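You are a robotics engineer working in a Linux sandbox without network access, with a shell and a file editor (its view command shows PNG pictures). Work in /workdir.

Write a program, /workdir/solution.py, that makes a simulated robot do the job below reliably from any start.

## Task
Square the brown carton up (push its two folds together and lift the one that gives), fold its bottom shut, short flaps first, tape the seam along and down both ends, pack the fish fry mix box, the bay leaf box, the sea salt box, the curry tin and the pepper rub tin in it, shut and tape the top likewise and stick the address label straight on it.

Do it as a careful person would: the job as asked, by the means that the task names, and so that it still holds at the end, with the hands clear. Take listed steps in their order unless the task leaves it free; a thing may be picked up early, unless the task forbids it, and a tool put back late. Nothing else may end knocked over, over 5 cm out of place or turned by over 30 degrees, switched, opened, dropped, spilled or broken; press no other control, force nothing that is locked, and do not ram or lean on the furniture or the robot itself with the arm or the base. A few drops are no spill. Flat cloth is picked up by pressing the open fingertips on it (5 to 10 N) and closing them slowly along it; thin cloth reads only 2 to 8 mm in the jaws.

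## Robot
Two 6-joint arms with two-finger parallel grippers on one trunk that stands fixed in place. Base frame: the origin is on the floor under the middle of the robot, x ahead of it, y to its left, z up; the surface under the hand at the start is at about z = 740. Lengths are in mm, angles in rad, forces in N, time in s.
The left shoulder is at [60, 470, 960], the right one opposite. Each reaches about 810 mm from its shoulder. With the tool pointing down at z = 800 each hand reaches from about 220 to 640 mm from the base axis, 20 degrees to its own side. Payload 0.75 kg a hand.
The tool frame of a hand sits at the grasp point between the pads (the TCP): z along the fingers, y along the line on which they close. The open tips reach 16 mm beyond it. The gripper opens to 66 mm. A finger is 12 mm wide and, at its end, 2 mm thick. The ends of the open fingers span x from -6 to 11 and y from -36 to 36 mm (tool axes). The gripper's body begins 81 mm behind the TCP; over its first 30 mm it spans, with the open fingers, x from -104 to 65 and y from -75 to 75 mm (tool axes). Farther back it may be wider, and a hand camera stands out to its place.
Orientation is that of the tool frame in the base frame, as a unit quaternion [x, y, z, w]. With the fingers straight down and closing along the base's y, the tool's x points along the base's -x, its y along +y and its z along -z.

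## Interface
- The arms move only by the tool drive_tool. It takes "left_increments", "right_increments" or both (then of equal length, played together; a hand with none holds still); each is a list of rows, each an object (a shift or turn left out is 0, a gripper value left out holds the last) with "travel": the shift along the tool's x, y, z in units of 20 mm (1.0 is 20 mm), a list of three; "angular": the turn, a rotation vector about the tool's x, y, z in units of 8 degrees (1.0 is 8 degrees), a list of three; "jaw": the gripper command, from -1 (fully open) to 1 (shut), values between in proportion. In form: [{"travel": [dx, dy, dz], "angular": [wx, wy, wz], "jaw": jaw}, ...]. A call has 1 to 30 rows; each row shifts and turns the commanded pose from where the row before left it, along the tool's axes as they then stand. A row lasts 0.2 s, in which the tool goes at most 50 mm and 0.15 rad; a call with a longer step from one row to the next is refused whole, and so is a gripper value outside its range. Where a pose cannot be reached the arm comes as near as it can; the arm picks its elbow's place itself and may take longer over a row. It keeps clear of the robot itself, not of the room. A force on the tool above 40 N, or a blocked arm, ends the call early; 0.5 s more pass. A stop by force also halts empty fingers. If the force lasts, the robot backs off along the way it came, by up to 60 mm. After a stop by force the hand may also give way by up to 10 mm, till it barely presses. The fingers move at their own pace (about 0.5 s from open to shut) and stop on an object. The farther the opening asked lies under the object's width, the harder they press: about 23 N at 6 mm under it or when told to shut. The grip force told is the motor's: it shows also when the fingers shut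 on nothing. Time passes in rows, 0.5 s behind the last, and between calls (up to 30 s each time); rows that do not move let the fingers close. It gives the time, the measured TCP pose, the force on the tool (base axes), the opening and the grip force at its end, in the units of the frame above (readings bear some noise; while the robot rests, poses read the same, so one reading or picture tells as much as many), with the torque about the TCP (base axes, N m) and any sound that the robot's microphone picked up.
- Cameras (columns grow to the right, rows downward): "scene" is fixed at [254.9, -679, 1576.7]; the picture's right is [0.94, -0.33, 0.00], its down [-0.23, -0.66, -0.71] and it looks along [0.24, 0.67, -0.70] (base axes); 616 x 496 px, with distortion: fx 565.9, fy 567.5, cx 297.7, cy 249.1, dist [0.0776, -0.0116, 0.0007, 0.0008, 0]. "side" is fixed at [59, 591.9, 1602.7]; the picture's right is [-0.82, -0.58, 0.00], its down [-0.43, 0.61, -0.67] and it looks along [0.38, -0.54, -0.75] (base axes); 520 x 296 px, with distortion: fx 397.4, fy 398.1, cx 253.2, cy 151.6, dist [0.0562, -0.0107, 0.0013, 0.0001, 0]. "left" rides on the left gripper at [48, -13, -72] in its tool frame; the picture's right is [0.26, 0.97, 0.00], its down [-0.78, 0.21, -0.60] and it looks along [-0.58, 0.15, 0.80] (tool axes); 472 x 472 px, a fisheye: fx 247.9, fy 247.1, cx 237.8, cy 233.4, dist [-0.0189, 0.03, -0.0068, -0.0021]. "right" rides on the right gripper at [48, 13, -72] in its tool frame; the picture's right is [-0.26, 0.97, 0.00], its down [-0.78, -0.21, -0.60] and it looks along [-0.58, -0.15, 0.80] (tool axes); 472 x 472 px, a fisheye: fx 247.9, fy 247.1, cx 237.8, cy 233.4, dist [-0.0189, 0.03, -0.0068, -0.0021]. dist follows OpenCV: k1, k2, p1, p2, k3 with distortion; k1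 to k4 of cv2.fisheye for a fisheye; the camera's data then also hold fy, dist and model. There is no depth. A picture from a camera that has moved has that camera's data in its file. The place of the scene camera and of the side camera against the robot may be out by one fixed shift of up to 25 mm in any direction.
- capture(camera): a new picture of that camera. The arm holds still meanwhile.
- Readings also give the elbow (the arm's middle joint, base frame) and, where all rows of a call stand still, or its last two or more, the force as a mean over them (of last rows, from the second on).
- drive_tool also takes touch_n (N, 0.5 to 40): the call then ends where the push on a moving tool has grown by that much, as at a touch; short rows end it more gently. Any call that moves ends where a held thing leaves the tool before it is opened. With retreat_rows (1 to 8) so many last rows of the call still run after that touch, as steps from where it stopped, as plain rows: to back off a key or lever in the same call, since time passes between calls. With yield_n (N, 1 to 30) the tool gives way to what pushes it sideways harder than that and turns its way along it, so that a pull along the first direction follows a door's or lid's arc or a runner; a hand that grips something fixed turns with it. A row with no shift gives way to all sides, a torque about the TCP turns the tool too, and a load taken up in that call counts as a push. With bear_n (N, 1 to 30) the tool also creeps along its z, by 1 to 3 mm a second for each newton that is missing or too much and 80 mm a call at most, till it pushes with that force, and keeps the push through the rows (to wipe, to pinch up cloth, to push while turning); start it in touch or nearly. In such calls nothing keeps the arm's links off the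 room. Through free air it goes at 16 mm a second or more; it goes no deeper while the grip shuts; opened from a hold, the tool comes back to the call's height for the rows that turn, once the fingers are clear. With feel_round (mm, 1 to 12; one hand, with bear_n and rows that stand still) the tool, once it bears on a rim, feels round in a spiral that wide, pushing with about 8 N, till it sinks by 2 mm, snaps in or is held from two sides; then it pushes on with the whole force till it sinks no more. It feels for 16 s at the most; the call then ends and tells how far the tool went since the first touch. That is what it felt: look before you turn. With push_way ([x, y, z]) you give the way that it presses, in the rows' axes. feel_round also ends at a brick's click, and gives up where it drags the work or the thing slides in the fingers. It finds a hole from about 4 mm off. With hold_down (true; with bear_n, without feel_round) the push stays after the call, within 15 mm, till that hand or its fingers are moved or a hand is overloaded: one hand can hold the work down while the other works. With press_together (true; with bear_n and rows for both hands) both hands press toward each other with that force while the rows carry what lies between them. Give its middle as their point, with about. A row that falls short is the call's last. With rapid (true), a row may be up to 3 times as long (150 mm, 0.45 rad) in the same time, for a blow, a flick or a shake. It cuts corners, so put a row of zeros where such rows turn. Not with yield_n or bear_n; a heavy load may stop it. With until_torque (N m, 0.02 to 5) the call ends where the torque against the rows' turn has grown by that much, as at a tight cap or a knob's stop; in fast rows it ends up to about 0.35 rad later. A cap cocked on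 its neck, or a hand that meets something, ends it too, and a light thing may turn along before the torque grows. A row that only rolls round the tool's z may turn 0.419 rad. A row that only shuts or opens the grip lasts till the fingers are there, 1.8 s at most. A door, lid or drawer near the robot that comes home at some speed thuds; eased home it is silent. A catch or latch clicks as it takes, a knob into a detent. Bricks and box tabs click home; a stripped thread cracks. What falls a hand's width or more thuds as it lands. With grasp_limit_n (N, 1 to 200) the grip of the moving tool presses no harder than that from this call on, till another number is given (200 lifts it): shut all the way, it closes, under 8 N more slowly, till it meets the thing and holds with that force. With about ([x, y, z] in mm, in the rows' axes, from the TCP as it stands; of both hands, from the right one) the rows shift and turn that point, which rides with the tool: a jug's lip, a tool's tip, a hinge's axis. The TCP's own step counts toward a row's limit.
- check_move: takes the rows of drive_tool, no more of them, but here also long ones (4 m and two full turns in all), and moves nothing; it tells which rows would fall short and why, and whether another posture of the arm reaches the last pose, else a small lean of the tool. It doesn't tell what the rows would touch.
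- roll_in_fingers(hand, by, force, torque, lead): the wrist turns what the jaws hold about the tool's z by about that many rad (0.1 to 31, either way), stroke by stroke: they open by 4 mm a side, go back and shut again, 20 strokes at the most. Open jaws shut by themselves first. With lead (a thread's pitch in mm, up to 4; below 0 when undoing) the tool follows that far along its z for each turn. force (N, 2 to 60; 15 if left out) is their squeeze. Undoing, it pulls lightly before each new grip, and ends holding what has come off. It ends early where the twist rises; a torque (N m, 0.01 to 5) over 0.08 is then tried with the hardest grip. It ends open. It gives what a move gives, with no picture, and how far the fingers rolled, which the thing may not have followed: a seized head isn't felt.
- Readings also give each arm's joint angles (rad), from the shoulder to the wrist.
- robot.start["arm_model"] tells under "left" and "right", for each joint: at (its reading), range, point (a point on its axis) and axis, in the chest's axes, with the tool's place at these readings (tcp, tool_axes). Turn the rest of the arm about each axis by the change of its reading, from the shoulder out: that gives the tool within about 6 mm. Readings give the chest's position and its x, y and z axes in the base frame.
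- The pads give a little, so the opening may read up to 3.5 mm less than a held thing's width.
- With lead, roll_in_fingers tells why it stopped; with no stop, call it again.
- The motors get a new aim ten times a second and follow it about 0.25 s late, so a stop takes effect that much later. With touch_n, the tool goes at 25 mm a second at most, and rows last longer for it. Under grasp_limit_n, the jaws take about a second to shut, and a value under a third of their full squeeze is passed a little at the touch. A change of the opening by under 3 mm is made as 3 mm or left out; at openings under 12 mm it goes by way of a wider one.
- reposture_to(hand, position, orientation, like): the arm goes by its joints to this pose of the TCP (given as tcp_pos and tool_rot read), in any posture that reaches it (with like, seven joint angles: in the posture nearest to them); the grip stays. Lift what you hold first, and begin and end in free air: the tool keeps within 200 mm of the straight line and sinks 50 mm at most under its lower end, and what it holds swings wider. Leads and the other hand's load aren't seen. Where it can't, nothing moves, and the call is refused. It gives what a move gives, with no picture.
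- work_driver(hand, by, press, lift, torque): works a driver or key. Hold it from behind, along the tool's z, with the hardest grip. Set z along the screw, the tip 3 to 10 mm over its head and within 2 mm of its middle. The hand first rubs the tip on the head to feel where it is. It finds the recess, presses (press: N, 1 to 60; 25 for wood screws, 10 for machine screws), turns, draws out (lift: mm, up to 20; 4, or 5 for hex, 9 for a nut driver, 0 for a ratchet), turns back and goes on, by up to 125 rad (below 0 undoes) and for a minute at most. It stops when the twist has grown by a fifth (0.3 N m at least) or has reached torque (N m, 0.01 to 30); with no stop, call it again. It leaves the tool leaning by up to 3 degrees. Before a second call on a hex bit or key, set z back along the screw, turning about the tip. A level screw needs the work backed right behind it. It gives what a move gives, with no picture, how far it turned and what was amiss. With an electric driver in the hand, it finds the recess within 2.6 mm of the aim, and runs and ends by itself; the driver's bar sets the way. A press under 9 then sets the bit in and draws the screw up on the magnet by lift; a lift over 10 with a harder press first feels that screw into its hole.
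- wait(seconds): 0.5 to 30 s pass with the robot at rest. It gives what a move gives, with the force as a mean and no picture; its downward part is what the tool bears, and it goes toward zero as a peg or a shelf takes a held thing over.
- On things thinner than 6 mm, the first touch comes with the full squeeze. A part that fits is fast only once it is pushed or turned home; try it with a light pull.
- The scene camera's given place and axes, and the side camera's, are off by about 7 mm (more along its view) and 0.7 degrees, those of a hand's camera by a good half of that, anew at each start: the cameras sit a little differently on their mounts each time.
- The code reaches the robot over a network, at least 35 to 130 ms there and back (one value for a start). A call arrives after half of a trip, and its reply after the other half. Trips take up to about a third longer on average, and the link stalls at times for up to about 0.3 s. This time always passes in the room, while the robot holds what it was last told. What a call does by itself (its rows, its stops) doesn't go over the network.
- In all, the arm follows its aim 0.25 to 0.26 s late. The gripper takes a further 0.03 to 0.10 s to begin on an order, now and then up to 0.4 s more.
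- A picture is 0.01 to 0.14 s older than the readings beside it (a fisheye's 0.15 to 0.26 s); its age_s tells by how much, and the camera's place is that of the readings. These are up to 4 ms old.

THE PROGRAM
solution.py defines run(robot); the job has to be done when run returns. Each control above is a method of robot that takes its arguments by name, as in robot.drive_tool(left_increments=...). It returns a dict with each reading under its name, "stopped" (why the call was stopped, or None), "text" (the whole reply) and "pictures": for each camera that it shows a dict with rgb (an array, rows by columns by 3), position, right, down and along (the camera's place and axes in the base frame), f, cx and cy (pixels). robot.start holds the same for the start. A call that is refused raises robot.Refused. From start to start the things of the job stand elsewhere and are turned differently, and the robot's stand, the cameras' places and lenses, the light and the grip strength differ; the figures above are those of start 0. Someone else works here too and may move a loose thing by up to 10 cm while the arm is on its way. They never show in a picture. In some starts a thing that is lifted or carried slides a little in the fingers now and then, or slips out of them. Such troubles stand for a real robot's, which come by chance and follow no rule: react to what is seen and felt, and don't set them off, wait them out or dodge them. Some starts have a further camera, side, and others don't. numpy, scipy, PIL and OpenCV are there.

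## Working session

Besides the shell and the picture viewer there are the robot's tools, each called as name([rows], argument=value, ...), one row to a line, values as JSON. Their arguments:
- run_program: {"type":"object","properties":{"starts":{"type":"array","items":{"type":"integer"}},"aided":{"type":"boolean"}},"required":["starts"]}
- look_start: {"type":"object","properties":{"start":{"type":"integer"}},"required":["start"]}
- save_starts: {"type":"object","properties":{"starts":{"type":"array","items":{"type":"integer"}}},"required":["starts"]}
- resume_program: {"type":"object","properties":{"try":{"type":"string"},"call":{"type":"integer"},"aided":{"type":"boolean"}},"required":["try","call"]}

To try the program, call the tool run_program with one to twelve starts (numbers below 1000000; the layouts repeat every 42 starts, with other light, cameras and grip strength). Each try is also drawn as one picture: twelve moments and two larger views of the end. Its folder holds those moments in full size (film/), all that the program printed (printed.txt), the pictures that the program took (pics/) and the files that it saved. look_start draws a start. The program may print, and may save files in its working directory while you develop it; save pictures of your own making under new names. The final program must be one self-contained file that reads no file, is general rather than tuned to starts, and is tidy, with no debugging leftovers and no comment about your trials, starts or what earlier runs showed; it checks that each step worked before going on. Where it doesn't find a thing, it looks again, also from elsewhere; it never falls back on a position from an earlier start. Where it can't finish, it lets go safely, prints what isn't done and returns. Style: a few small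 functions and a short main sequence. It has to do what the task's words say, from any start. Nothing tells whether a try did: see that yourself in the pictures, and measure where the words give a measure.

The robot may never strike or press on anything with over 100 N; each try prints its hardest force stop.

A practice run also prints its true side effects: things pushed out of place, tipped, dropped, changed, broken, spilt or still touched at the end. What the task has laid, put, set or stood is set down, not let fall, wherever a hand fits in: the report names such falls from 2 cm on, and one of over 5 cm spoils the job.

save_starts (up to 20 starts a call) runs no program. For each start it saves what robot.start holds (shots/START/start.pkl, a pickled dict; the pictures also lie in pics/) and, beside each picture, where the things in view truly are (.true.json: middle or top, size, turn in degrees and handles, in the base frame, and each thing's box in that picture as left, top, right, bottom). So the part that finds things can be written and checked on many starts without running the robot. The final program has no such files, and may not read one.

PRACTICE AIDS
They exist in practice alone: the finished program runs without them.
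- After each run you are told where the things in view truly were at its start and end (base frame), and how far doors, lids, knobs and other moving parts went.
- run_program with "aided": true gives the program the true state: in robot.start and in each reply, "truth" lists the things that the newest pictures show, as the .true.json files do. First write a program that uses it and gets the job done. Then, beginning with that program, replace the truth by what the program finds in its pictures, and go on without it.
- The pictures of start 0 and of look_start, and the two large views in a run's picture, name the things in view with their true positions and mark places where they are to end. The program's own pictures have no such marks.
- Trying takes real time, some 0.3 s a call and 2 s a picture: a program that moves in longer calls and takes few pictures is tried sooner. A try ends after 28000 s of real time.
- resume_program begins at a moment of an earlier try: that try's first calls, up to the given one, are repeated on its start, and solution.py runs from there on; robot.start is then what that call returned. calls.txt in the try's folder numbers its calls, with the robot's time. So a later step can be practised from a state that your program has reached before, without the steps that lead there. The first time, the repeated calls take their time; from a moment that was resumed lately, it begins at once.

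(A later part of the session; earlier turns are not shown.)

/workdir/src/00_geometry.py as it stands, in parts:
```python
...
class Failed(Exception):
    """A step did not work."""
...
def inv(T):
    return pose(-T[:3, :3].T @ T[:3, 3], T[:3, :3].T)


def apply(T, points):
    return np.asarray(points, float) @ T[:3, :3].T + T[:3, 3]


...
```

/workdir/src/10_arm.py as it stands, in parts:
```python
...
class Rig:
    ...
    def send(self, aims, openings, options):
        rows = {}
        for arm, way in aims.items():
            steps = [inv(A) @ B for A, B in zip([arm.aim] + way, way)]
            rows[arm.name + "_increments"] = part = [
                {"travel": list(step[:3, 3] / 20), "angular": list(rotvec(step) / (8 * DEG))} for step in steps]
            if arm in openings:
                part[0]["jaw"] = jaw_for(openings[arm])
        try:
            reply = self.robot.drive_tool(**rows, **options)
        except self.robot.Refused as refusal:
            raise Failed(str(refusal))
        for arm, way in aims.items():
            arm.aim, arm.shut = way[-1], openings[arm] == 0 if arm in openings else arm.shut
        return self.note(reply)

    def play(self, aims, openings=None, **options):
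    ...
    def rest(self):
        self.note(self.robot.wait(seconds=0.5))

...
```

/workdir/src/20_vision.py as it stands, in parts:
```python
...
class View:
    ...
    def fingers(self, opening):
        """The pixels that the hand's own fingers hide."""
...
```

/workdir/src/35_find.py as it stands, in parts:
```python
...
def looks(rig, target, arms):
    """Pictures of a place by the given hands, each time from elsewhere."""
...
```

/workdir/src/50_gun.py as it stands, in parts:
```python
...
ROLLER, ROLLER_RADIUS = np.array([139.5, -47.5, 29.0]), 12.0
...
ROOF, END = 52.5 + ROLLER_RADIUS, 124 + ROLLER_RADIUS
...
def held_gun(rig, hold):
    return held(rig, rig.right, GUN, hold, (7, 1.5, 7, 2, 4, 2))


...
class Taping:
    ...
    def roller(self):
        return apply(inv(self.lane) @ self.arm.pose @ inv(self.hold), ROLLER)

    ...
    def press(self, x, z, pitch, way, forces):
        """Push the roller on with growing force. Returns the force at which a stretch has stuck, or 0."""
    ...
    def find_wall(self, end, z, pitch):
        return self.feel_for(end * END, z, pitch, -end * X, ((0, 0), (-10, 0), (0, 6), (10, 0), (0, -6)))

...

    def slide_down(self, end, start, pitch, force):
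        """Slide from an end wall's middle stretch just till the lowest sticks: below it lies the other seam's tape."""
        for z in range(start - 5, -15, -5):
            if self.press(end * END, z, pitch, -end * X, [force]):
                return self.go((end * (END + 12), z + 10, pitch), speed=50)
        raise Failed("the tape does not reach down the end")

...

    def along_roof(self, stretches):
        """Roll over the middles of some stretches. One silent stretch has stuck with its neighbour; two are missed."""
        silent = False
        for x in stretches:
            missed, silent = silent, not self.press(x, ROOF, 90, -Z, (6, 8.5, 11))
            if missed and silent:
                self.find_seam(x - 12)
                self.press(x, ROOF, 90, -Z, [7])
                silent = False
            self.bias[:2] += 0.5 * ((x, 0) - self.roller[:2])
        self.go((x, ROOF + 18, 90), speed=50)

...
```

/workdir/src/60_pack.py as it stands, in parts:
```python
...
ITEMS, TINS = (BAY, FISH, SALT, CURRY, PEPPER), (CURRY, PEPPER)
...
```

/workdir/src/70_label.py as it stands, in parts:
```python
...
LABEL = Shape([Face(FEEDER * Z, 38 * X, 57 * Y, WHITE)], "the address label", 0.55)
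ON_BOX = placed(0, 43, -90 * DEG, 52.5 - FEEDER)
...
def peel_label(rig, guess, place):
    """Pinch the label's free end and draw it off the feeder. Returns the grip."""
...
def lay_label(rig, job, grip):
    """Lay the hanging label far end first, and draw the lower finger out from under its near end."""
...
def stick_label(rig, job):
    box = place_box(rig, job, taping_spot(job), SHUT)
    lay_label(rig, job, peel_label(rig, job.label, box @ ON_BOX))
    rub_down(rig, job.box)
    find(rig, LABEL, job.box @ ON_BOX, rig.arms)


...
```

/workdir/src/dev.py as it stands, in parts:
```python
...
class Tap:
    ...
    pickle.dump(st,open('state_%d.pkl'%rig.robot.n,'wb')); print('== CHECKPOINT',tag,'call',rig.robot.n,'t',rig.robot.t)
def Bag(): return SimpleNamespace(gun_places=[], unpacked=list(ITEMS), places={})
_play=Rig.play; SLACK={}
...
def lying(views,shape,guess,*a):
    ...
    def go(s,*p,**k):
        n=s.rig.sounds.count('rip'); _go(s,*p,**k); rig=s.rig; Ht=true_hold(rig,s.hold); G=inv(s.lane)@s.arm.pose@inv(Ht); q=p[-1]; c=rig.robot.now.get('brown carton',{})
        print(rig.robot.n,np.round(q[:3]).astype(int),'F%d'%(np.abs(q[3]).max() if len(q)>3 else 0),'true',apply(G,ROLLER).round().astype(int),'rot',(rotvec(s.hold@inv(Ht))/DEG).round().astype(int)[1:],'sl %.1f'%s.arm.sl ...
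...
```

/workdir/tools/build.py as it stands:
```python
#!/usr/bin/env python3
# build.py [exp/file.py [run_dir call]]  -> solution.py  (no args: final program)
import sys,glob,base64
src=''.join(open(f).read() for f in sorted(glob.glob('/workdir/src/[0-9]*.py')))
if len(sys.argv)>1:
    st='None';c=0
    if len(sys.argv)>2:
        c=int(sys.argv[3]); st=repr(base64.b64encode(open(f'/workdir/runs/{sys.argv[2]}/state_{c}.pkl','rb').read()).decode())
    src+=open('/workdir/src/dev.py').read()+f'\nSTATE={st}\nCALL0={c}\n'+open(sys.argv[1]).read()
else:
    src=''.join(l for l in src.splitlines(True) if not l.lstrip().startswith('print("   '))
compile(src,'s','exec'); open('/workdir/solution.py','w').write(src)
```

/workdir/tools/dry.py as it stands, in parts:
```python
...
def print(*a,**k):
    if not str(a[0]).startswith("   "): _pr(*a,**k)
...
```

```bash
cd /workdir && python3 - <<'E'
s=open('src/50_gun.py').read()
i=s.index('    def slide_down('); j=s.index('    def along_roof(')
s=s[:i]+'''    def slide_down(self, end, z, pitch, force, edge):
        """Slide on down an end wall just past the upper edge of its lowest stretch, as the other seam's tape may lie
        below that. The camera tells how far the gun has given way in the fingers."""
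        seen = apply(inv(self.lane) @ self.arm.pose @ inv(held_gun(self.rig, self.hold)), ROLLER)
        edge, stuck = edge + self.roller[2] - seen[2], False
        while self.roller[2] > edge + (6 if stuck else -3.5):
            z -= 5
            if z < -20:
                raise Failed("the tape does not reach down the end")
            stuck = self.press(end * END, z, pitch, -end * X, [force])
        print("   slide", end, z, force, stuck, round(seen[2]), round(self.roller[2] - edge, 1))
        if not stuck:
            self.press(end * END, z, pitch, -end * X, [force + 2])
        self.go((end * (END + 12), z + 10, pitch), speed=50)

    def up_first_wall(self):
        self.slide_down(-1, 24, 110, self.find_wall(-1, 24, 110) + 1, 10.5)
        self.find_wall(-1, 42, 110)
        self.go((-END - 12, 42, 110), speed=50)

    def down_last_wall(self):
        force = self.find_wall(1, 50, 35) + 2
        self.go((END + 12, 50, 35), (END + 12, 39, 35), speed=50)
        self.press(END, 35, 35, -X, [force])
        self.slide_down(1, 35, 35, force, 15)

'''+s[j:]
open('src/50_gun.py','w').write(s)

s=open('src/10_arm.py').read()
s=s.replace('''        except self.robot.Refused as refusal:
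            raise Failed(str(refusal))
''','''        except self.robot.Refused as refusal:
            self.rest()
            for arm in self.arms:
                arm.aim = arm.read
            raise Failed(str(refusal))
''')
open('src/10_arm.py','w').write(s)

s=open('src/70_label.py').read()
s=s.replace('''    lay_label(rig, job, peel_label(rig, job.label, box @ ON_BOX))
''','''    if not job.peeled or all(lying(views, LABEL, box @ ON_BOX) is None for views in looks(rig, box[:3, 3], rig.arms)):
        grip, job.peeled = peel_label(rig, job.label, box @ ON_BOX), True
        lay_label(rig, job, grip)
''')
open('src/70_label.py','w').write(s)
s=open('src/90_main.py').read()
s=s.replace("unpacked=list(ITEMS), places={})","unpacked=list(ITEMS), places={}, peeled=False)")
open('src/90_main.py','w').write(s)
s=open('src/dev.py').read()
s=s.replace("unpacked=list(ITEMS), places={})","unpacked=list(ITEMS), places={}, peeled=False)")
open('src/dev.py','w').write(s)
E
cat src/40_square.py src/45_flaps.py src/48_carry.py | head -270
```

```text
# ---------------------------------------------------------------- squaring the carton up
# Flat frame: origin on the table midway between the folds, x toward the right fold, y toward the top flaps.

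LONG, SHORT, GRIP_LINE = 240.0, 170.0, -8.0


def fold_tip(arm, jaws=66):
    """Edge of the outer fingertip, which pushes on a fold."""
    return np.array([4.0, jaws / 2 * arm.side, 16.0])


def at_folds(rig, frame, span, heights, leans, tilts, force=0.0, jaws=66):
    """Goals for the outer fingertips on a frame's x axis, with the hands leaning outward and tilted toward its y."""
    goals = {}
    for arm, z, lean, tilt in zip(rig.arms, *np.broadcast_arrays(heights, leans, tilts, (0, 0))[:3]):
        s, c = arm.side * np.sin(lean * DEG), np.cos(lean * DEG)
        T = tool(np.array([-arm.side * span / 2, 0, z]), (s, 0, -c), -np.array([c, 0, s]), fold_tip(arm, jaws))
        T = frame @ T @ turn(Y, tilt * DEG, fold_tip(arm, jaws) - 7 * np.sign(tilt) * X)
        goals[arm] = arm.pressing(T, force * arm.side * frame[:3, 0])
    return goals


def span_at(opening):
    """Distance between the fingertips in the two folds when the walls stand open by an angle."""
    return 2 + np.hypot(LONG + SHORT * np.cos(opening * DEG), SHORT * np.sin(opening * DEG))


def fold_span(rig):
    left, right = (apply(arm.pose, fold_tip(arm)) for arm in rig.arms)
    return np.linalg.norm(left - right)


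def tilts_for(frame):
    """The more the carton lies askew, the more the hands tilt to keep their wrists bent."""
    return np.multiply((0.6, -0.3), yaw_of(frame) / DEG + 90)


def feel_table(rig, line):
    """Set the fingertips on the table beside the folds. Returns the heights that they read there."""
    def beside(z):
        return at_folds(rig, line @ shift(2), 428, z, 18, tilts_for(line))

    rig.swing(beside(120), {arm: 66 for arm in rig.arms})
    rig.move(beside(35))
    rig.settle(beside(35), 3)
    check_still(rig, FLAT, line @ shift(y=-GRIP_LINE), rig.arms)
    rig.move({arm: arm.pressing(T, -6 * Z, apply(T, fold_tip(arm))) for arm, T in beside(0).items()}, 25)
    heights = [apply(arm.pose - T, fold_tip(arm))[2] for arm, T in beside(0.7).items()]
    print("   table", np.round(heights, 1), [arm.force[2] for arm in rig.arms])
    return np.clip(heights, -6, 6)


def clear_of_stand(line, spot):
    """The first place on the way to a spot at which no corner of the carton lies under the robot's stand."""
    way = [between(line, spot, t) for t in np.linspace(0, 1, 11)]
    return next((T for T in way if apply(T, ((-205, -128, 0), (205, -128, 0)))[:, 0].min() > 192), spot)


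def crack_open(rig, line, clear):
    """Push the two folds together at the height of their creases, slide the carton to a clear place
    and lift the right fold. Returns the push that it takes."""
    def squeezing(t, span, force, heights, leans=18):
        frame = between(line, clear, t)
        return at_folds(rig, frame, span, heights, leans, tilts_for(frame), force)

    creases = feel_table(rig, line) + (3.5, 9.0)
    rig.move(squeezing(0, 418, 0, creases), 40)
    rig.settle(squeezing(0, 418, 0, creases), 0.7)
    most = min(15, *(58 / gap(squeezing(0, 408, 1, 0)[arm], T)[0] for arm, T in squeezing(0, 408, 0, 0).items()))
    rig.move(squeezing(0, 408, most, creases), 40)
    flat_span = fold_span(rig)
    rig.move(squeezing(0, 408, most, (5, 33), (21, 18)), 50)
    rig.move(path([squeezing(t, 408, 10, (10, 35), (24, 18)) for t in (0.25, 0.5, 0.75, 1)]), 50)
    for force in min(most, 10) + np.array([0, 3, 6]):
        if fold_span(rig) > 370:
            rig.move(squeezing(1, 408, force, (16, 56), (31, 23)), 50)
        if 370 < fold_span(rig) < flat_span - 2.5:
            return force
    rig.move(path([squeezing(1, 400, 0, 16), squeezing(1, 425, 0, 20), squeezing(1, 425, 0, 120)]), 80)
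    raise Failed("the carton has not opened")


def stand_up(rig, line, spot, push):
    """Roll the opening carton between its folds and on over its lowest corner till it stands bottom up on the table.
    Then bend it so far past square that it stays square."""
    def rising(t, back, roll, z, opening, lean, force):
        frame = between(line, spot, t) @ shift(y=-back)
        tilts = tilts_for(frame) - np.interp(roll, [45, 90], [0, 18])
        return at_folds(rig, frame @ shift(z=z) @ turn(X, -roll * DEG), span_at(opening), 0, lean, tilts, force)

    def upright(t, opening, force):
        frame = spot @ shift(0, 10 - 10 * t, 158 + 11 * t) @ turn(Z, 40 * t * DEG) @ turn(X, -90 * DEG)
        goals = at_folds(rig, frame, span_at(opening), 0, (90 - 22 * t, 90 + 22 * t), -18 - 8 * t, force, 14)
        return {**goals, rig.right: shift(z=-26 * t) @ goals[rig.right]}

    slide = [at_folds(rig, T, 407, (22, 58), (31, 23), tilts_for(T), push - 1)
             for T in (between(line, spot, 0.3), between(line, spot, 0.6))]
    steps = ((0.8, 20, 0, 85, 28, 50, 7), (1, 30, 0, 125, 34, 75, 6), (1, 40, 0, 150, 40, 90, 5.5), (1, 55, 22, 172, 44, 90, 5),
             (1, 55, 45, 182, 48, 90, 5), (1, 25, 68, 176, 53, 90, 4.5), (1, -10, 90, 158, 58, 90, 4))
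    rig.move(path(slide), 70)
    rig.move(path([rising(*step) for step in steps]), 110)
    rig.move(path([upright(t, 60 + 12 * t, 4) for t in np.linspace(0, 1, 6)]), 100, {arm: 14 for arm in rig.arms})
    rig.move(path([upright(1, opening, 2.5) for opening in np.linspace(78, 132, 7)]), 90)
    rig.move(path([upright(1, opening, 0) for opening in (120, 105, 90, 75, 60)]), 80)
    rig.move({arm: shift(z=1020 - arm.goal[2, 3]) @ arm.goal @ shift(z=-30) for arm in rig.arms})


# ---------------------------------------------------------------- flaps
# Box frame: origin in the middle between the walls, x along the seam toward the left hand, z up.

def heading(azimuth):
    return np.array([np.cos(azimuth), np.sin(azimuth), 0.0])


def fingertips(p, outward, elevation, normal):
    """Hand, camera up, that comes from `outward` at an elevation and touches a face of that normal at p."""
    T = tool(p, -outward * np.cos(elevation) - Z * np.sin(elevation), np.cross(Z, outward))
    return T @ shift(-np.clip(4 - 40 * (T[:3, 0] @ normal), -3, 11), 0, -16)


def on_short_flap(box, arm, angle):
    out = arm.side * X
    p, normal = on_flap(122 * out + 46.5 * Z, out, angle * DEG, 58)
    return box @ fingertips(p, out, np.interp(angle, [0, 137], [46, 72]) * DEG, normal)


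def on_near_flap(box, arm, angle, force):
    p, normal = on_flap(87 * Y + 50.5 * Z, Y, angle * DEG, 55)
    return arm.pressing(box @ fingertips(p, unit(Y - X), 50 * DEG, normal), -force * box[:3, :3] @ normal)


def on_far_flap(box, arm, angle, force):
    """Open hand whose one fingertip pushes the far flap; when that is shut, the other rests on the near flap."""
    p, normal = on_flap(-87 * Y + 50.5 * Z, -Y, angle * DEG, np.interp(angle, [45, 90], [66, 54]))
    return arm.pressing(box @ tool(p + 80 * X, -X - 1.3 * Z, -Y, (11, 33, 16)), -force * box[:3, :3] @ normal)


def beside_seam(box, arm, force):
    """Shut left hand that holds the box down by its far flap, out of the tape gun's way."""
    T = tool(np.array([30, -68, 52.5]), (-1, 1, -1.5), -X - Y, (11, 0, 16))
    return arm.pressing(box @ T, -force * Z)


def astride(box, arm, opening, x, y, z, roll, down=0.0, slope=24):
    """Open hand at its end of the box: one fingertip at (x, y, z) on the short flap, the other outside a long flap."""
    out = arm.side * X
    T = tool(np.array([arm.side * x, -arm.side * y, z]), -out - Z * np.tan(slope * DEG), np.cross(Z, out))
    return arm.pressing(box @ T @ turn(Z, roll * DEG) @ shift(-4, -1 - opening / 2, -16), -down * Z)


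def prefold(rig, box):
    """Fold the short flaps in once, which breaks their creases and forces the walls square."""
    way = [{arm: shift(z=z) @ on_short_flap(box, arm, -33) for arm in rig.arms} for z in (50, 0)]
    reach_box(rig, box, OPEN, way, {arm: 30 for arm in rig.arms})
    angles = (0, 15, 30, 45, 60, 75, 90, 60, 30, 0)
    rig.move({arm: [on_short_flap(box, arm, angle) for angle in angles] for arm in rig.arms}, 90)
    rig.lift(60, *rig.arms)


def fold_flaps(rig, box):
    """Hold the short flaps down with one finger of each hand while the other finger rolls a long flap over them."""
    def go(arms, opening, *places):
        rig.move({arm: [astride(box, arm, opening, *place) for place in places] for arm in arms}, 80,
                 {arm: opening for arm in arms})

    way = [{arm: astride(box, arm, 66, x, 42, z, 10) for arm in rig.arms} for x, z in ((170, 150), (150, 110))]
    reach_box(rig, box, CREASED, way, {arm: 66 for arm in rig.arms})
    go(rig.arms, 66, (120, 42, 102, 10), (100, 40, 96, 10, 2), (86, 40, 80, 10, 5), (80, 38, 62, 15, 7), (80, 38, 50, 20, 9))
    for arm in rig.right, rig.left:
        go([arm], 66, (82, 35, 50, 45, 10), (84, 33, 50, 75, 11))
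        go([arm], 46, (84, 31, 50, 80, 11), (86, 31, 49, 102, 12), (88, 33, 53, 102, 6), (112, 33, 54, 96, 4, 32),
           (126, 28, 54, 88, 3, 46))
        go([arm], 60, (142, 18, 54, 80, 3, 55), (156, 16, 52, 78, 3, 55), (156, 12, 36, 78, 6, 55), (154, 10, 18, 78, 10, 55))
    go(rig.arms, 60, (156, 14, 45, 78, 0, 55), (180, 26, 100, 78, 0, 45), (190, 42, 160, 84, 0, 35))


def shut_long_flaps(rig, box):
    """Shut the long flaps and leave the left hand holding both down."""
    left, right = rig.arms
    way = [{right: shift(z=z) @ on_near_flap(box, right, 15, 0), left: shift(z=z) @ on_far_flap(box, left, 0, 0)} for z in (75, 0)]
    reach_box(rig, box, FOLDED, way, {right: 0, left: 66})
    rig.move({right: [on_near_flap(box, right, *step) for step in ((30, 0), (50, 2), (70, 5), (90, 10))]}, 80)
    steps = ((25, 1), (45, 6), (60, 6), (75, 7), (90, 10))
    rig.move({left: [on_far_flap(box, left, *step) for step in steps]}, 80)
    rig.lift(100, right)


# ---------------------------------------------------------------- moving the box

CORNER, PIVOT = np.array([124.0, -89.0, 0.0]), -22.0


def on_end_walls(rig, box, room=0.0, force=0.0):
    """Goals for shut fingertips on the two end walls."""
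    goals = {}
    for arm in rig.arms:
        normal = arm.side * box[:3, 0]
        along = -heading((94 if arm is rig.left else -74) * DEG) - 0.62 * Z
        T = tool(apply(box, (arm.side * 125, 0, 22)), along, np.cross(Z, along), (-3, 0, 16))
        goals[arm] = arm.pressing(T @ shift(z=-room), -force * normal)
    return goals


def carry_box(rig, box, to, flaps):
    """Clamp the box between its end walls, gently while no flaps brace it, and set it down at another place."""
    force = 4.5 if box[2, 3] > TOP_UP and flaps in (OPEN, CREASED) else 7
    way = [on_end_walls(rig, shift(z=50) @ box, 80), on_end_walls(rig, box, 50), on_end_walls(rig, box, 22)]
    rig.swing(way[0], {arm: 0 for arm in rig.arms})
    rig.move(path(way))
    rig.move(on_end_walls(rig, box, 0, force), 40)
    lifted = [shift(z=15) @ between(box, to, t) for t in np.linspace(0, 1, 7)]
    rig.move(path([on_end_walls(rig, T, 0, force) for T in lifted + [to]]), 80)
    rig.move(path([on_end_walls(rig, to, 12), on_end_walls(rig, to, 50), on_end_walls(rig, shift(z=50) @ to, 80)]), 100)


def place_box(rig, job, spot, flaps):
    """Find the box, and carry it to a spot unless it is about there."""
    for _ in range(3):
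        job.box = find_box(rig, job.box, flaps)
        if near(job.box, spot, 24, 9):
            return job.box
        carry_box(rig, job.box, spot, flaps)
        job.box = spot
    raise Failed("the box does not get to its place")


def on_corners(rig, box, room=0.0, force=0.0):
    """Goals for open hands astride two opposite edges of the box, leaning toward where the arms come from."""
    goals = {}
    for arm in rig.arms:
        out = arm.side * unit(X - Y)
        want = box[:3, :3].T @ unit(heading((80 if arm is rig.left else -92) * DEG) + 0.6 * Z)
        swerve = np.clip(np.arctan2(np.cross(out, want)[2], out @ want), -0.4, 0.4)
        rise, level = np.clip(np.arcsin(want[2]), -0.55, 0.55), rot(Z * swerve) @ out
        middle = arm.side * CORNER + PIVOT * Z - 33 * rot(-Z * swerve) @ out + room * level
        T = tool(middle, -level * np.cos(rise) - Z * np.sin(rise), np.cross(Z, level), (4, 0, 16))
        goals[arm] = arm.pressing(box @ T, -force * box[:3, :3] @ unit(arm.side * CORNER))
    return goals


def roll_over(rig, box, spot):
    """Turn the box over about the diagonal between two opposite edges. Returns where it should then stand."""
    yaw = 72 * DEG - yaw_of(box) - 2 * np.arctan2(CORNER[1], CORNER[0])
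    way = []
    for t in np.linspace(0, 1, 25):
        height = np.interp(t, [0, 0.2, 0.75, 1], [BOTTOM_UP + PIVOT, 950, 950, TOP_UP - PIVOT])
        R = rot(Z * yaw * t ** 2) @ box[:3, :3] @ rot(unit(CORNER) * -np.pi * np.clip((t - 0.05) / 0.85, 0, 1))
        way.append(pose(np.r_[box[:2, 3] + t * (spot - box[:2, 3]), height], R) @ shift(z=-PIVOT))
    start = [on_corners(rig, shift(z=130) @ box, 70), on_corners(rig, box, 60), on_corners(rig, box, 25)]
    reach_box(rig, box, SHUT, start, {arm: 66 for arm in rig.arms})
    rig.move(on_corners(rig, box, 0, 8), 40)
    rig.move(path([on_corners(rig, T, 0, 8) for T in way]), 100)
    rig.move(path([on_corners(rig, way[-1], 12), on_corners(rig, way[-1], 60),
                   on_corners(rig, shift(z=130) @ way[-1], 70)]), 100)
    return placed(*spot, 72 * DEG, TOP_UP)
```

```bash
cd /workdir && python3 tools/build.py && (python3 -m pyflakes solution.py || true) && python3 - <<'E'
import ast,builtins,sys
src=open('/workdir/solution.py').read(); t=ast.parse(src)
ns={}; exec(src,ns)
bound=set(ns)|set(dir(builtins))
for n in ast.walk(t):
    if isinstance(n,ast.Name) and isinstance(n.ctx,ast.Store): bound.add(n.id)
    if isinstance(n,ast.arg): bound.add(n.arg)
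    if isinstance(n,(ast.FunctionDef,)): bound.add(n.name)
    if isinstance(n,ast.ExceptHandler) and n.name: bound.add(n.name)
print('unbound',{n.id for n in ast.walk(t) if isinstance(n,ast.Name) and n.id not in bound})
print(len(src.splitlines()),'lines; longest',max(map(len,src.splitlines())))
E
cp solution.py final_120.py
```

```text
unbound set()
1617 lines; longest 132
python3.13: No module named pyflakes
```

run_program(starts=[339,348,354,341,376,343,344,355,360,365,369,372])

```text
start 339: the program ran to its end; ended at 1089 s after 738 calls; force stops 0; side effects: none; picture: runs/120_start339/film.png
truly, at the start (base frame, mm): brown carton middle [299.0, -49.0, 742.0], turned -77.0 degrees; fish fry mix box middle [338.0, 365.0, 772.0], turned 6.0 degrees; brown carton inside top [255.0, -58.0, 828.0], turned -77.0 degrees; bay leaf box middle [292.0, 263.0, 767.0], turned 6.0 degrees; sea salt box middle [400.0, 173.0, 769.0], turned 6.0 degrees; curry tin middle [397.0, 268.0, 772.0], turned 3.0 degrees; pepper rub tin middle [295.0, 168.0, 772.0], turned 3.0 degrees; address label middle [640.0, -507.0, 815.0], turned -81.0 degrees; brown carton left wall middle [291.0, -14.0, 749.0], turned to 2.0 degrees (shut 90.0, open 0.0); brown carton left top flap middle [379.0, 5.0, 749.0], turned to 0.0 degrees (shut 90.0, open 0.0); brown carton front top flap middle [390.0, -28.0, 742.0], turned to 0.0 degrees (shut 90.0, open 0.0); brown carton back wall middle [336.0, -214.0, 752.0], turned to 178.0 degrees (shut 90.0, open 0.0); brown carton back top flap middle [427.0, -194.0, 752.0], turned to 0.0 degrees (shut 90.0, open 0.0); brown carton left bottom flap middle [203.0, -34.0, 749.0], turned to 0.0 degrees (shut 90.0, open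 0.0); brown carton front bottom flap middle [207.0, -69.0, 742.0], turned to 0.0 degrees (shut 90.0, open 0.0); seasoning board middle [342.0, 270.0, 746.0], turned 3.0 degrees
truly, at the end (base frame, mm): brown carton middle [434.0, -27.0, 792.0], turned -40.0 degrees; fish fry mix box middle [393.0, -142.0, 767.0], turned 141.0 degrees; bay leaf box middle [356.0, -16.0, 762.0], turned -41.0 degrees; sea salt box middle [309.0, -76.0, 765.0], turned -39.0 degrees; curry tin middle [463.0, -107.0, 767.0], turned 96.0 degrees; pepper rub tin middle [416.0, -62.0, 763.0], turned 36.0 degrees; address label middle [341.0, -123.0, 845.0], turned 51.0 degrees; brown carton left top flap middle [318.0, -43.0, 839.0], turned to 89.9 degrees (shut 90.0, open 0.0); brown carton left wall middle [285.0, -16.0, 792.0], turned to 89.4 degrees (shut 90.0, open 0.0); brown carton back top flap middle [351.0, -128.0, 843.0], turned to 90.0 degrees (shut 90.0, open 0.0); brown carton front top flap middle [406.0, -60.0, 843.0], turned to 90.2 degrees (shut 90.0, open 0.0); brown carton back wall middle [324.0, -161.0, 792.0], turned to 90.6 degrees (shut 90.0, open 0.0); brown carton right top flap middle [439.0, -144.0, 839.0], turned to 89.9 degrees (shut 90.0, open 0.0); brown carton left bottom flap middle [318.0, -43.0, 745.0], turned to 89.7 degrees (shut 90.0, open 0.0); brown carton back bottom flap middle [351.0, -128.0, 742.0], turned to 90.0 degrees (shut 90.0, open 0.0); brown carton right wall middle [472.0, -172.0, 792.0], turned to 89.4 degrees (shut 90.0, open 0.0)
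truly, parts that move: brown carton left wall turns from 90 (shut) to 0 (open) degrees: 2 at the start, 2 to 135 on the way, 89.4 at the end; brown carton left top flap turns from 90 (shut) to 0 (open) degrees: 0 at the start, -1.1 to 90 on the way, 89.9 at the end; brown carton front top flap turns from 90 (shut) to 0 (open) degrees: 0 at the start, -2.3 to 90.3 on the way, 90.2 at the end; brown carton back wall turns from 90 (shut) to 0 (open) degrees: 178 at the start, 45 to 178 on the way, 90.6 at the end; brown carton back top flap turns from 90 (shut) to 0 (open) degrees: 0 at the start, -0.7 to 90.3 on the way, 90 at the end; brown carton left bottom flap turns from 90 (shut) to 0 (open) degrees: 0 at the start, 0 to 90 on the way, 89.7 at the end; brown carton front bottom flap turns from 90 (shut) to 0 (open) degrees: 0 at the start, 0 to 90.3 on the way, 90 at the end; brown carton back bottom flap turns from 90 (shut) to 0 (open) degrees: 0 at the start, -0.2 to 90.3 on the way, 90 at the end
Trouble in packing item 2: the pepper rub tin is not where it was seen
Trouble in packing item 4: stopped in row 5 (left hand): the held thing left the tool; the commanded pose is now the measured one
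The carton is packed, taped and labelled.

start 348: the program ran to its end; ended at 1075 s after 709 calls; force stops 0; side effects: none; picture: runs/120_start348/film.png
truly, at the start (base frame, mm): brown carton middle [295.0, 97.0, 742.0], turned -66.0 degrees; fish fry mix box middle [358.0, 442.0, 772.0], turned 98.0 degrees; brown carton inside top [255.0, 79.0, 828.0], turned -66.0 degrees; bay leaf box middle [462.0, 401.0, 767.0], turned 98.0 degrees; sea salt box middle [547.0, 512.0, 769.0], turned 98.0 degrees; curry tin middle [453.0, 506.0, 772.0], turned 95.0 degrees; pepper rub tin middle [557.0, 408.0, 772.0], turned 95.0 degrees; address label middle [603.0, -293.0, 815.0], turned -76.0 degrees; brown carton back wall middle [365.0, -57.0, 752.0], turned to 178.0 degrees (shut 90.0, open 0.0); brown carton back bottom flap middle [279.0, -96.0, 752.0], turned to 0.0 degrees (shut 90.0, open 0.0); brown carton front bottom flap middle [210.0, 59.0, 742.0], turned to 0.0 degrees (shut 90.0, open 0.0); brown carton left wall middle [281.0, 129.0, 749.0], turned to 2.0 degrees (shut 90.0, open 0.0); brown carton left bottom flap middle [199.0, 93.0, 749.0], turned to 0.0 degrees (shut 90.0, open 0.0); brown carton back top flap middle [450.0, -19.0, 752.0], turned to 0.0 degrees (shut 90.0, open 0.0); brown carton front top flap middle [381.0, 136.0, 742.0], turned to 0.0 degrees (shut 90.0, open 0.0); brown carton left top flap middle [363.0, 166.0, 749.0], turned to 0.0 degrees (shut 90.0, open 0.0)
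truly, at the end (base frame, mm): brown carton middle [423.0, 76.0, 792.0], turned -39.0 degrees; fish fry mix box middle [388.0, -46.0, 767.0], turned -40.0 degrees; bay leaf box middle [348.0, 83.0, 762.0], turned 139.0 degrees; sea salt box middle [303.0, 19.0, 765.0], turned -38.0 degrees; curry tin middle [408.0, 41.0, 765.0], turned -180.0 degrees; pepper rub tin middle [457.0, -8.0, 767.0], turned 10.0 degrees; address label middle [334.0, -19.0, 845.0], turned 53.0 degrees; brown carton left top flap middle [308.0, 59.0, 839.0], turned to 89.9 degrees (shut 90.0, open 0.0); brown carton left wall middle [274.0, 86.0, 792.0], turned to 89.8 degrees (shut 90.0, open 0.0); brown carton back top flap middle [341.0, -25.0, 843.0], turned to 90.0 degrees (shut 90.0, open 0.0); brown carton front top flap middle [396.0, 43.0, 843.0], turned to 90.2 degrees (shut 90.0, open 0.0); brown carton back wall middle [314.0, -59.0, 792.0], turned to 90.2 degrees (shut 90.0, open 0.0); brown carton left bottom flap middle [308.0, 59.0, 745.0], turned to 89.7 degrees (shut 90.0, open 0.0); brown carton right top flap middle [430.0, -41.0, 839.0], turned to 89.9 degrees (shut 90.0, open 0.0); red tape gun middle [360.0, -251.0, 769.0], turned -14.0 degrees; brown carton back bottom flap middle [341.0, -25.0, 742.0], turned to 90.0 degrees (shut 90.0, open 0.0)
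truly, parts that move: brown carton back wall turns from 90 (shut) to 0 (open) degrees: 178 at the start, 46.4 to 178 on the way, 90.2 at the end; brown carton back bottom flap turns from 90 (shut) to 0 (open) degrees: 0 at the start, 0 to 90.3 on the way, 90 at the end; brown carton front bottom flap turns from 90 (shut) to 0 (open) degrees: 0 at the start, 0 to 90.3 on the way, 90 at the end; brown carton left wall turns from 90 (shut) to 0 (open) degrees: 2 at the start, 2 to 133.6 on the way, 89.8 at the end; brown carton left bottom flap turns from 90 (shut) to 0 (open) degrees: 0 at the start, 0 to 90 on the way, 89.7 at the end; brown carton back top flap turns from 90 (shut) to 0 (open) degrees: 0 at the start, -0.4 to 90.3 on the way, 90 at the end; brown carton front top flap turns from 90 (shut) to 0 (open) degrees: 0 at the start, -5.3 to 90.3 on the way, 90.2 at the end; brown carton left top flap turns from 90 (shut) to 0 (open) degrees: 0 at the start, -0.6 to 90 on the way, 89.9 at the end
The carton is packed, taped and labelled.

start 354: the program ran to its end; ended at 1114 s after 748 calls; force stops 0; side effects: none; picture: runs/120_start354/film.png
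truly, at the start (base frame, mm): fish fry mix box middle [419.0, 379.0, 772.0], turned 3.0 degrees; brown carton inside top [400.0, -45.0, 828.0], turned -90.0 degrees; bay leaf box middle [369.0, 279.0, 767.0], turned 3.0 degrees; sea salt box middle [472.0, 184.0, 769.0], turned 3.0 degrees; curry tin middle [474.0, 279.0, 772.0], turned 0.0 degrees; pepper rub tin middle [367.0, 184.0, 772.0], turned 0.0 degrees; address label middle [689.0, -430.0, 815.0], turned -90.0 degrees; brown carton left bottom flap middle [355.0, -10.0, 749.0], turned to 0.0 degrees (shut 90.0, open 0.0); brown carton front bottom flap middle [351.0, -45.0, 742.0], turned to 0.0 degrees (shut 90.0, open 0.0); brown carton left wall middle [445.0, -10.0, 749.0], turned to 2.0 degrees (shut 90.0, open 0.0); brown carton back bottom flap middle [351.0, -215.0, 752.0], turned to 0.0 degrees (shut 90.0, open 0.0); brown carton back wall middle [445.0, -215.0, 752.0], turned to 178.0 degrees (shut 90.0, open 0.0); seasoning board middle [419.0, 284.0, 746.0], turned 0.0 degrees; brown carton left top flap middle [535.0, -10.0, 749.0], turned to 0.0 degrees (shut 90.0, open 0.0); brown carton front top flap middle [539.0, -45.0, 742.0], turned to 0.0 degrees (shut 90.0, open 0.0); brown carton back top flap middle [539.0, -215.0, 752.0], turned to 0.0 degrees (shut 90.0, open 0.0)
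truly, at the end (base frame, mm): brown carton middle [449.0, -31.0, 792.0], turned -40.0 degrees; fish fry mix box middle [406.0, -150.0, 767.0], turned -43.0 degrees; brown carton inside top [394.0, -98.0, 748.0], turned -40.0 degrees; bay leaf box middle [369.0, -17.0, 762.0], turned -37.0 degrees; sea salt box middle [324.0, -79.0, 765.0], turned -37.0 degrees; address label middle [362.0, -128.0, 845.0], turned 51.0 degrees; brown carton left top flap middle [334.0, -48.0, 839.0], turned to 89.9 degrees (shut 90.0, open 0.0); brown carton left wall middle [300.0, -20.0, 792.0], turned to 89.6 degrees (shut 90.0, open 0.0); brown carton front top flap middle [421.0, -64.0, 843.0], turned to 90.2 degrees (shut 90.0, open 0.0); brown carton back top flap middle [366.0, -132.0, 843.0], turned to 90.0 degrees (shut 90.0, open 0.0); brown carton back wall middle [339.0, -165.0, 792.0], turned to 90.4 degrees (shut 90.0, open 0.0); brown carton right top flap middle [454.0, -149.0, 839.0], turned to 89.9 degrees (shut 90.0, open 0.0); brown carton left bottom flap middle [334.0, -48.0, 745.0], turned to 89.7 degrees (shut 90.0, open 0.0); brown carton right wall middle [487.0, -176.0, 792.0], turned to 89.6 degrees (shut 90.0, open 0.0); brown carton front bottom flap middle [421.0, -64.0, 742.0], turned to 90.0 degrees (shut 90.0, open 0.0); brown carton back bottom flap middle [366.0, -132.0, 742.0], turned to 90.0 degrees (shut 90.0, open 0.0)
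truly, parts that move: brown carton left bottom flap turns from 90 (shut) to 0 (open) degrees: 0 at the start, 0 to 90 on the way, 89.7 at the end; brown carton front bottom flap turns from 90 (shut) to 0 (open) degrees: 0 at the start, 0 to 90.3 on the way, 90 at the end; brown carton left wall turns from 90 (shut) to 0 (open) degrees: 2 at the start, 2 to 135 on the way, 89.6 at the end; brown carton back bottom flap turns from 90 (shut) to 0 (open) degrees: 0 at the start, 0 to 90.3 on the way, 90 at the end; brown carton back wall turns from 90 (shut) to 0 (open) degrees: 178 at the start, 45 to 178 on the way, 90.4 at the end; brown carton left top flap turns from 90 (shut) to 0 (open) degrees: 0 at the start, -0.8 to 90 on the way, 89.9 at the end; brown carton front top flap turns from 90 (shut) to 0 (open) degrees: 0 at the start, -3.3 to 90.3 on the way, 90.2 at the end; brown carton back top flap turns from 90 (shut) to 0 (open) degrees: 0 at the start, -0.8 to 90.3 on the way, 90 at the end
Trouble in packing item 1: the curry tin is not where it was seen
Trouble in packing item 2: stopped in row 7 (left hand): the held thing left the tool; the commanded pose is now the measured one
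The carton is packed, taped and labelled.

start 341: the program ran to its end; ended at 1052 s after 704 calls; force stops 0; side effects: none; picture: runs/120_start341/film.png
truly, at the start (base frame, mm): fish fry mix box middle [521.0, 288.0, 772.0], turned 99.0 degrees; brown carton inside top [440.0, -42.0, 828.0], turned -86.0 degrees; bay leaf box middle [625.0, 249.0, 767.0], turned 99.0 degrees; sea salt box middle [709.0, 361.0, 769.0], turned 99.0 degrees; curry tin middle [614.0, 353.0, 772.0], turned 96.0 degrees; pepper rub tin middle [720.0, 257.0, 772.0], turned 96.0 degrees; address label middle [728.0, -403.0, 815.0], turned -65.0 degrees; brown carton left bottom flap middle [392.0, -10.0, 749.0], turned to 0.0 degrees (shut 90.0, open 0.0); brown carton front bottom flap middle [391.0, -45.0, 742.0], turned to 0.0 degrees (shut 90.0, open 0.0); brown carton back bottom flap middle [402.0, -215.0, 752.0], turned to 0.0 degrees (shut 90.0, open 0.0); brown carton right bottom flap middle [408.0, -250.0, 745.0], turned to -0.0 degrees (shut 90.0, open 0.0); brown carton left wall middle [482.0, -4.0, 749.0], turned to 2.0 degrees (shut 90.0, open 0.0); brown carton back wall middle [496.0, -209.0, 752.0], turned to 178.0 degrees (shut 90.0, open 0.0); linen tray middle [618.0, 825.0, 765.0], turned -90.0 degrees; brown carton right wall middle [498.0, -244.0, 745.0], turned to 2.0 degrees (shut 90.0, open 0.0); brown carton left top flap middle [572.0, 2.0, 749.0], turned to 0.0 degrees (shut 90.0, open 0.0)
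truly, at the end (base frame, mm): brown carton middle [451.0, -39.0, 792.0], turned -41.0 degrees; fish fry mix box middle [405.0, -159.0, 767.0], turned 138.0 degrees; brown carton inside top [394.0, -105.0, 748.0], turned -41.0 degrees; bay leaf box middle [375.0, -25.0, 762.0], turned -44.0 degrees; sea salt box middle [321.0, -85.0, 765.0], turned -44.0 degrees; curry tin middle [430.0, -75.0, 763.0], turned 76.0 degrees; pepper rub tin middle [466.0, -116.0, 767.0], turned 24.0 degrees; address label middle [363.0, -136.0, 845.0], turned 50.0 degrees; brown carton left top flap middle [335.0, -54.0, 839.0], turned to 89.9 degrees (shut 90.0, open 0.0); brown carton left wall middle [302.0, -26.0, 792.0], turned to 89.6 degrees (shut 90.0, open 0.0); brown carton front top flap middle [423.0, -72.0, 843.0], turned to 90.2 degrees (shut 90.0, open 0.0); brown carton back top flap middle [366.0, -139.0, 843.0], turned to 90.0 degrees (shut 90.0, open 0.0); brown carton back wall middle [338.0, -172.0, 792.0], turned to 90.4 degrees (shut 90.0, open 0.0); brown carton right top flap middle [454.0, -157.0, 839.0], turned to 89.9 degrees (shut 90.0, open 0.0); brown carton left bottom flap middle [335.0, -54.0, 745.0], turned to 89.7 degrees (shut 90.0, open 0.0); brown carton right wall middle [487.0, -185.0, 792.0], turned to 89.6 degrees (shut 90.0, open 0.0)
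truly, parts that move: brown carton left bottom flap turns from 90 (shut) to 0 (open) degrees: 0 at the start, 0 to 91.3 on the way, 89.7 at the end; brown carton front bottom flap turns from 90 (shut) to 0 (open) degrees: 0 at the start, -0.9 to 90.3 on the way, 90 at the end; brown carton back bottom flap turns from 90 (shut) to 0 (open) degrees: 0 at the start, -0.8 to 90.3 on the way, 90 at the end; brown carton right bottom flap turns from 90 (shut) to 0 (open) degrees: -0 at the start, -0 to 90 on the way, 89.7 at the end; brown carton left wall turns from 90 (shut) to 0 (open) degrees: 2 at the start, 2 to 134 on the way, 89.6 at the end; brown carton back wall turns from 90 (shut) to 0 (open) degrees: 178 at the start, 46 to 178 on the way, 90.4 at the end; brown carton right wall turns from 90 (shut) to 0 (open) degrees: 2 at the start, 2 to 134 on the way, 89.6 at the end; brown carton left top flap turns from 90 (shut) to 0 (open) degrees: 0 at the start, 0 to 90.1 on the way, 89.9 at the end
The carton is packed, taped and labelled.

start 376: the program ran to its end; ended at 1021 s after 710 calls; force stops 0; side effects: none; picture: runs/120_start376/film.png
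truly, at the start (base frame, mm): brown carton middle [460.0, -2.0, 742.0], turned -91.0 degrees; fish fry mix box middle [550.0, 394.0, 772.0], turned -29.0 degrees; brown carton inside top [416.0, -1.0, 828.0], turned -91.0 degrees; bay leaf box middle [454.0, 336.0, 767.0], turned -29.0 degrees; sea salt box middle [490.0, 201.0, 769.0], turned -29.0 degrees; curry tin middle [543.0, 280.0, 772.0], turned -32.0 degrees; pepper rub tin middle [402.0, 257.0, 772.0], turned -32.0 degrees; address label middle [740.0, -424.0, 815.0], turned -63.0 degrees; brown carton back bottom flap middle [363.0, -170.0, 752.0], turned to 0.0 degrees (shut 90.0, open 0.0); brown carton front bottom flap middle [367.0, 0.0, 742.0], turned to 0.0 degrees (shut 90.0, open 0.0); brown carton right bottom flap middle [366.0, -205.0, 745.0], turned to -0.0 degrees (shut 90.0, open 0.0); brown carton back wall middle [457.0, -172.0, 752.0], turned to 178.0 degrees (shut 90.0, open 0.0); brown carton left bottom flap middle [371.0, 35.0, 749.0], turned to 0.0 degrees (shut 90.0, open 0.0); brown carton right wall middle [456.0, -208.0, 745.0], turned to 2.0 degrees (shut 90.0, open 0.0); brown carton left wall middle [461.0, 33.0, 749.0], turned to 2.0 degrees (shut 90.0, open 0.0); brown carton back top flap middle [551.0, -174.0, 752.0], turned to 0.0 degrees (shut 90.0, open 0.0)
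truly, at the end (base frame, mm): brown carton middle [444.0, -32.0, 792.0], turned -39.0 degrees; fish fry mix box middle [405.0, -157.0, 767.0], turned -39.0 degrees; brown carton inside top [389.0, -99.0, 748.0], turned -39.0 degrees; bay leaf box middle [367.0, -28.0, 762.0], turned -39.0 degrees; sea salt box middle [320.0, -90.0, 765.0], turned -36.0 degrees; curry tin middle [479.0, -117.0, 767.0], turned -103.0 degrees; pepper rub tin middle [428.0, -73.0, 765.0], turned 76.0 degrees; address label middle [361.0, -124.0, 845.0], turned 51.0 degrees; brown carton left top flap middle [330.0, -49.0, 839.0], turned to 89.9 degrees (shut 90.0, open 0.0); brown carton left wall middle [296.0, -23.0, 792.0], turned to 88.8 degrees (shut 90.0, open 0.0); brown carton back top flap middle [364.0, -135.0, 843.0], turned to 90.0 degrees (shut 90.0, open 0.0); brown carton front top flap middle [417.0, -65.0, 843.0], turned to 90.2 degrees (shut 90.0, open 0.0); brown carton back wall middle [336.0, -168.0, 792.0], turned to 91.2 degrees (shut 90.0, open 0.0); brown carton right top flap middle [451.0, -150.0, 839.0], turned to 89.9 degrees (shut 90.0, open 0.0); brown carton left bottom flap middle [330.0, -49.0, 745.0], turned to 89.7 degrees (shut 90.0, open 0.0); brown carton back bottom flap middle [364.0, -135.0, 742.0], turned to 90.0 degrees (shut 90.0, open 0.0)
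truly, parts that move: brown carton back bottom flap turns from 90 (shut) to 0 (open) degrees: 0 at the start, 0 to 90.3 on the way, 90 at the end; brown carton front bottom flap turns from 90 (shut) to 0 (open) degrees: 0 at the start, 0 to 90.3 on the way, 90 at the end; brown carton right bottom flap turns from 90 (shut) to 0 (open) degrees: -0 at the start, -0 to 90 on the way, 89.7 at the end; brown carton back wall turns from 90 (shut) to 0 (open) degrees: 178 at the start, 45 to 178 on the way, 91.2 at the end; brown carton left bottom flap turns from 90 (shut) to 0 (open) degrees: 0 at the start, 0 to 90 on the way, 89.7 at the end; brown carton right wall turns from 90 (shut) to 0 (open) degrees: 2 at the start, 2 to 135 on the way, 88.8 at the end; brown carton left wall turns from 90 (shut) to 0 (open) degrees: 2 at the start, 2 to 135 on the way, 88.8 at the end; brown carton back top flap turns from 90 (shut) to 0 (open) degrees: 0 at the start, -0.4 to 90.3 on the way, 90 at the end
Trouble in sticking the label on: the controller broke the call off; the robot may have moved
The carton is packed, taped and labelled.

start 343: the program ran to its end; ended at 1036 s after 716 calls; force stops 0; side effects: none; picture: runs/120_start343/film.png
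truly, at the start (base frame, mm): brown carton middle [432.0, 47.0, 742.0], turned -105.0 degrees; fish fry mix box middle [500.0, 342.0, 772.0], turned 103.0 degrees; brown carton inside top [389.0, 58.0, 828.0], turned -105.0 degrees; bay leaf box middle [607.0, 311.0, 767.0], turned 103.0 degrees; sea salt box middle [682.0, 429.0, 769.0], turned 103.0 degrees; curry tin middle [588.0, 414.0, 772.0], turned 100.0 degrees; pepper rub tin middle [701.0, 326.0, 772.0], turned 100.0 degrees; address label middle [753.0, -396.0, 815.0], turned -80.0 degrees; brown carton back bottom flap middle [299.0, -94.0, 752.0], turned to 0.0 degrees (shut 90.0, open 0.0); brown carton right bottom flap middle [294.0, -129.0, 745.0], turned to -0.0 degrees (shut 90.0, open 0.0); brown carton back wall middle [389.0, -117.0, 752.0], turned to 178.0 degrees (shut 90.0, open 0.0); brown carton right wall middle [381.0, -152.0, 745.0], turned to 2.0 degrees (shut 90.0, open 0.0); brown carton front bottom flap middle [342.0, 71.0, 742.0], turned to 0.0 degrees (shut 90.0, open 0.0); brown carton left bottom flap middle [354.0, 104.0, 749.0], turned to 0.0 degrees (shut 90.0, open 0.0); brown carton back top flap middle [480.0, -141.0, 752.0], turned to 0.0 degrees (shut 90.0, open 0.0); brown carton right top flap middle [468.0, -174.0, 745.0], turned to -0.0 degrees (shut 90.0, open 0.0)
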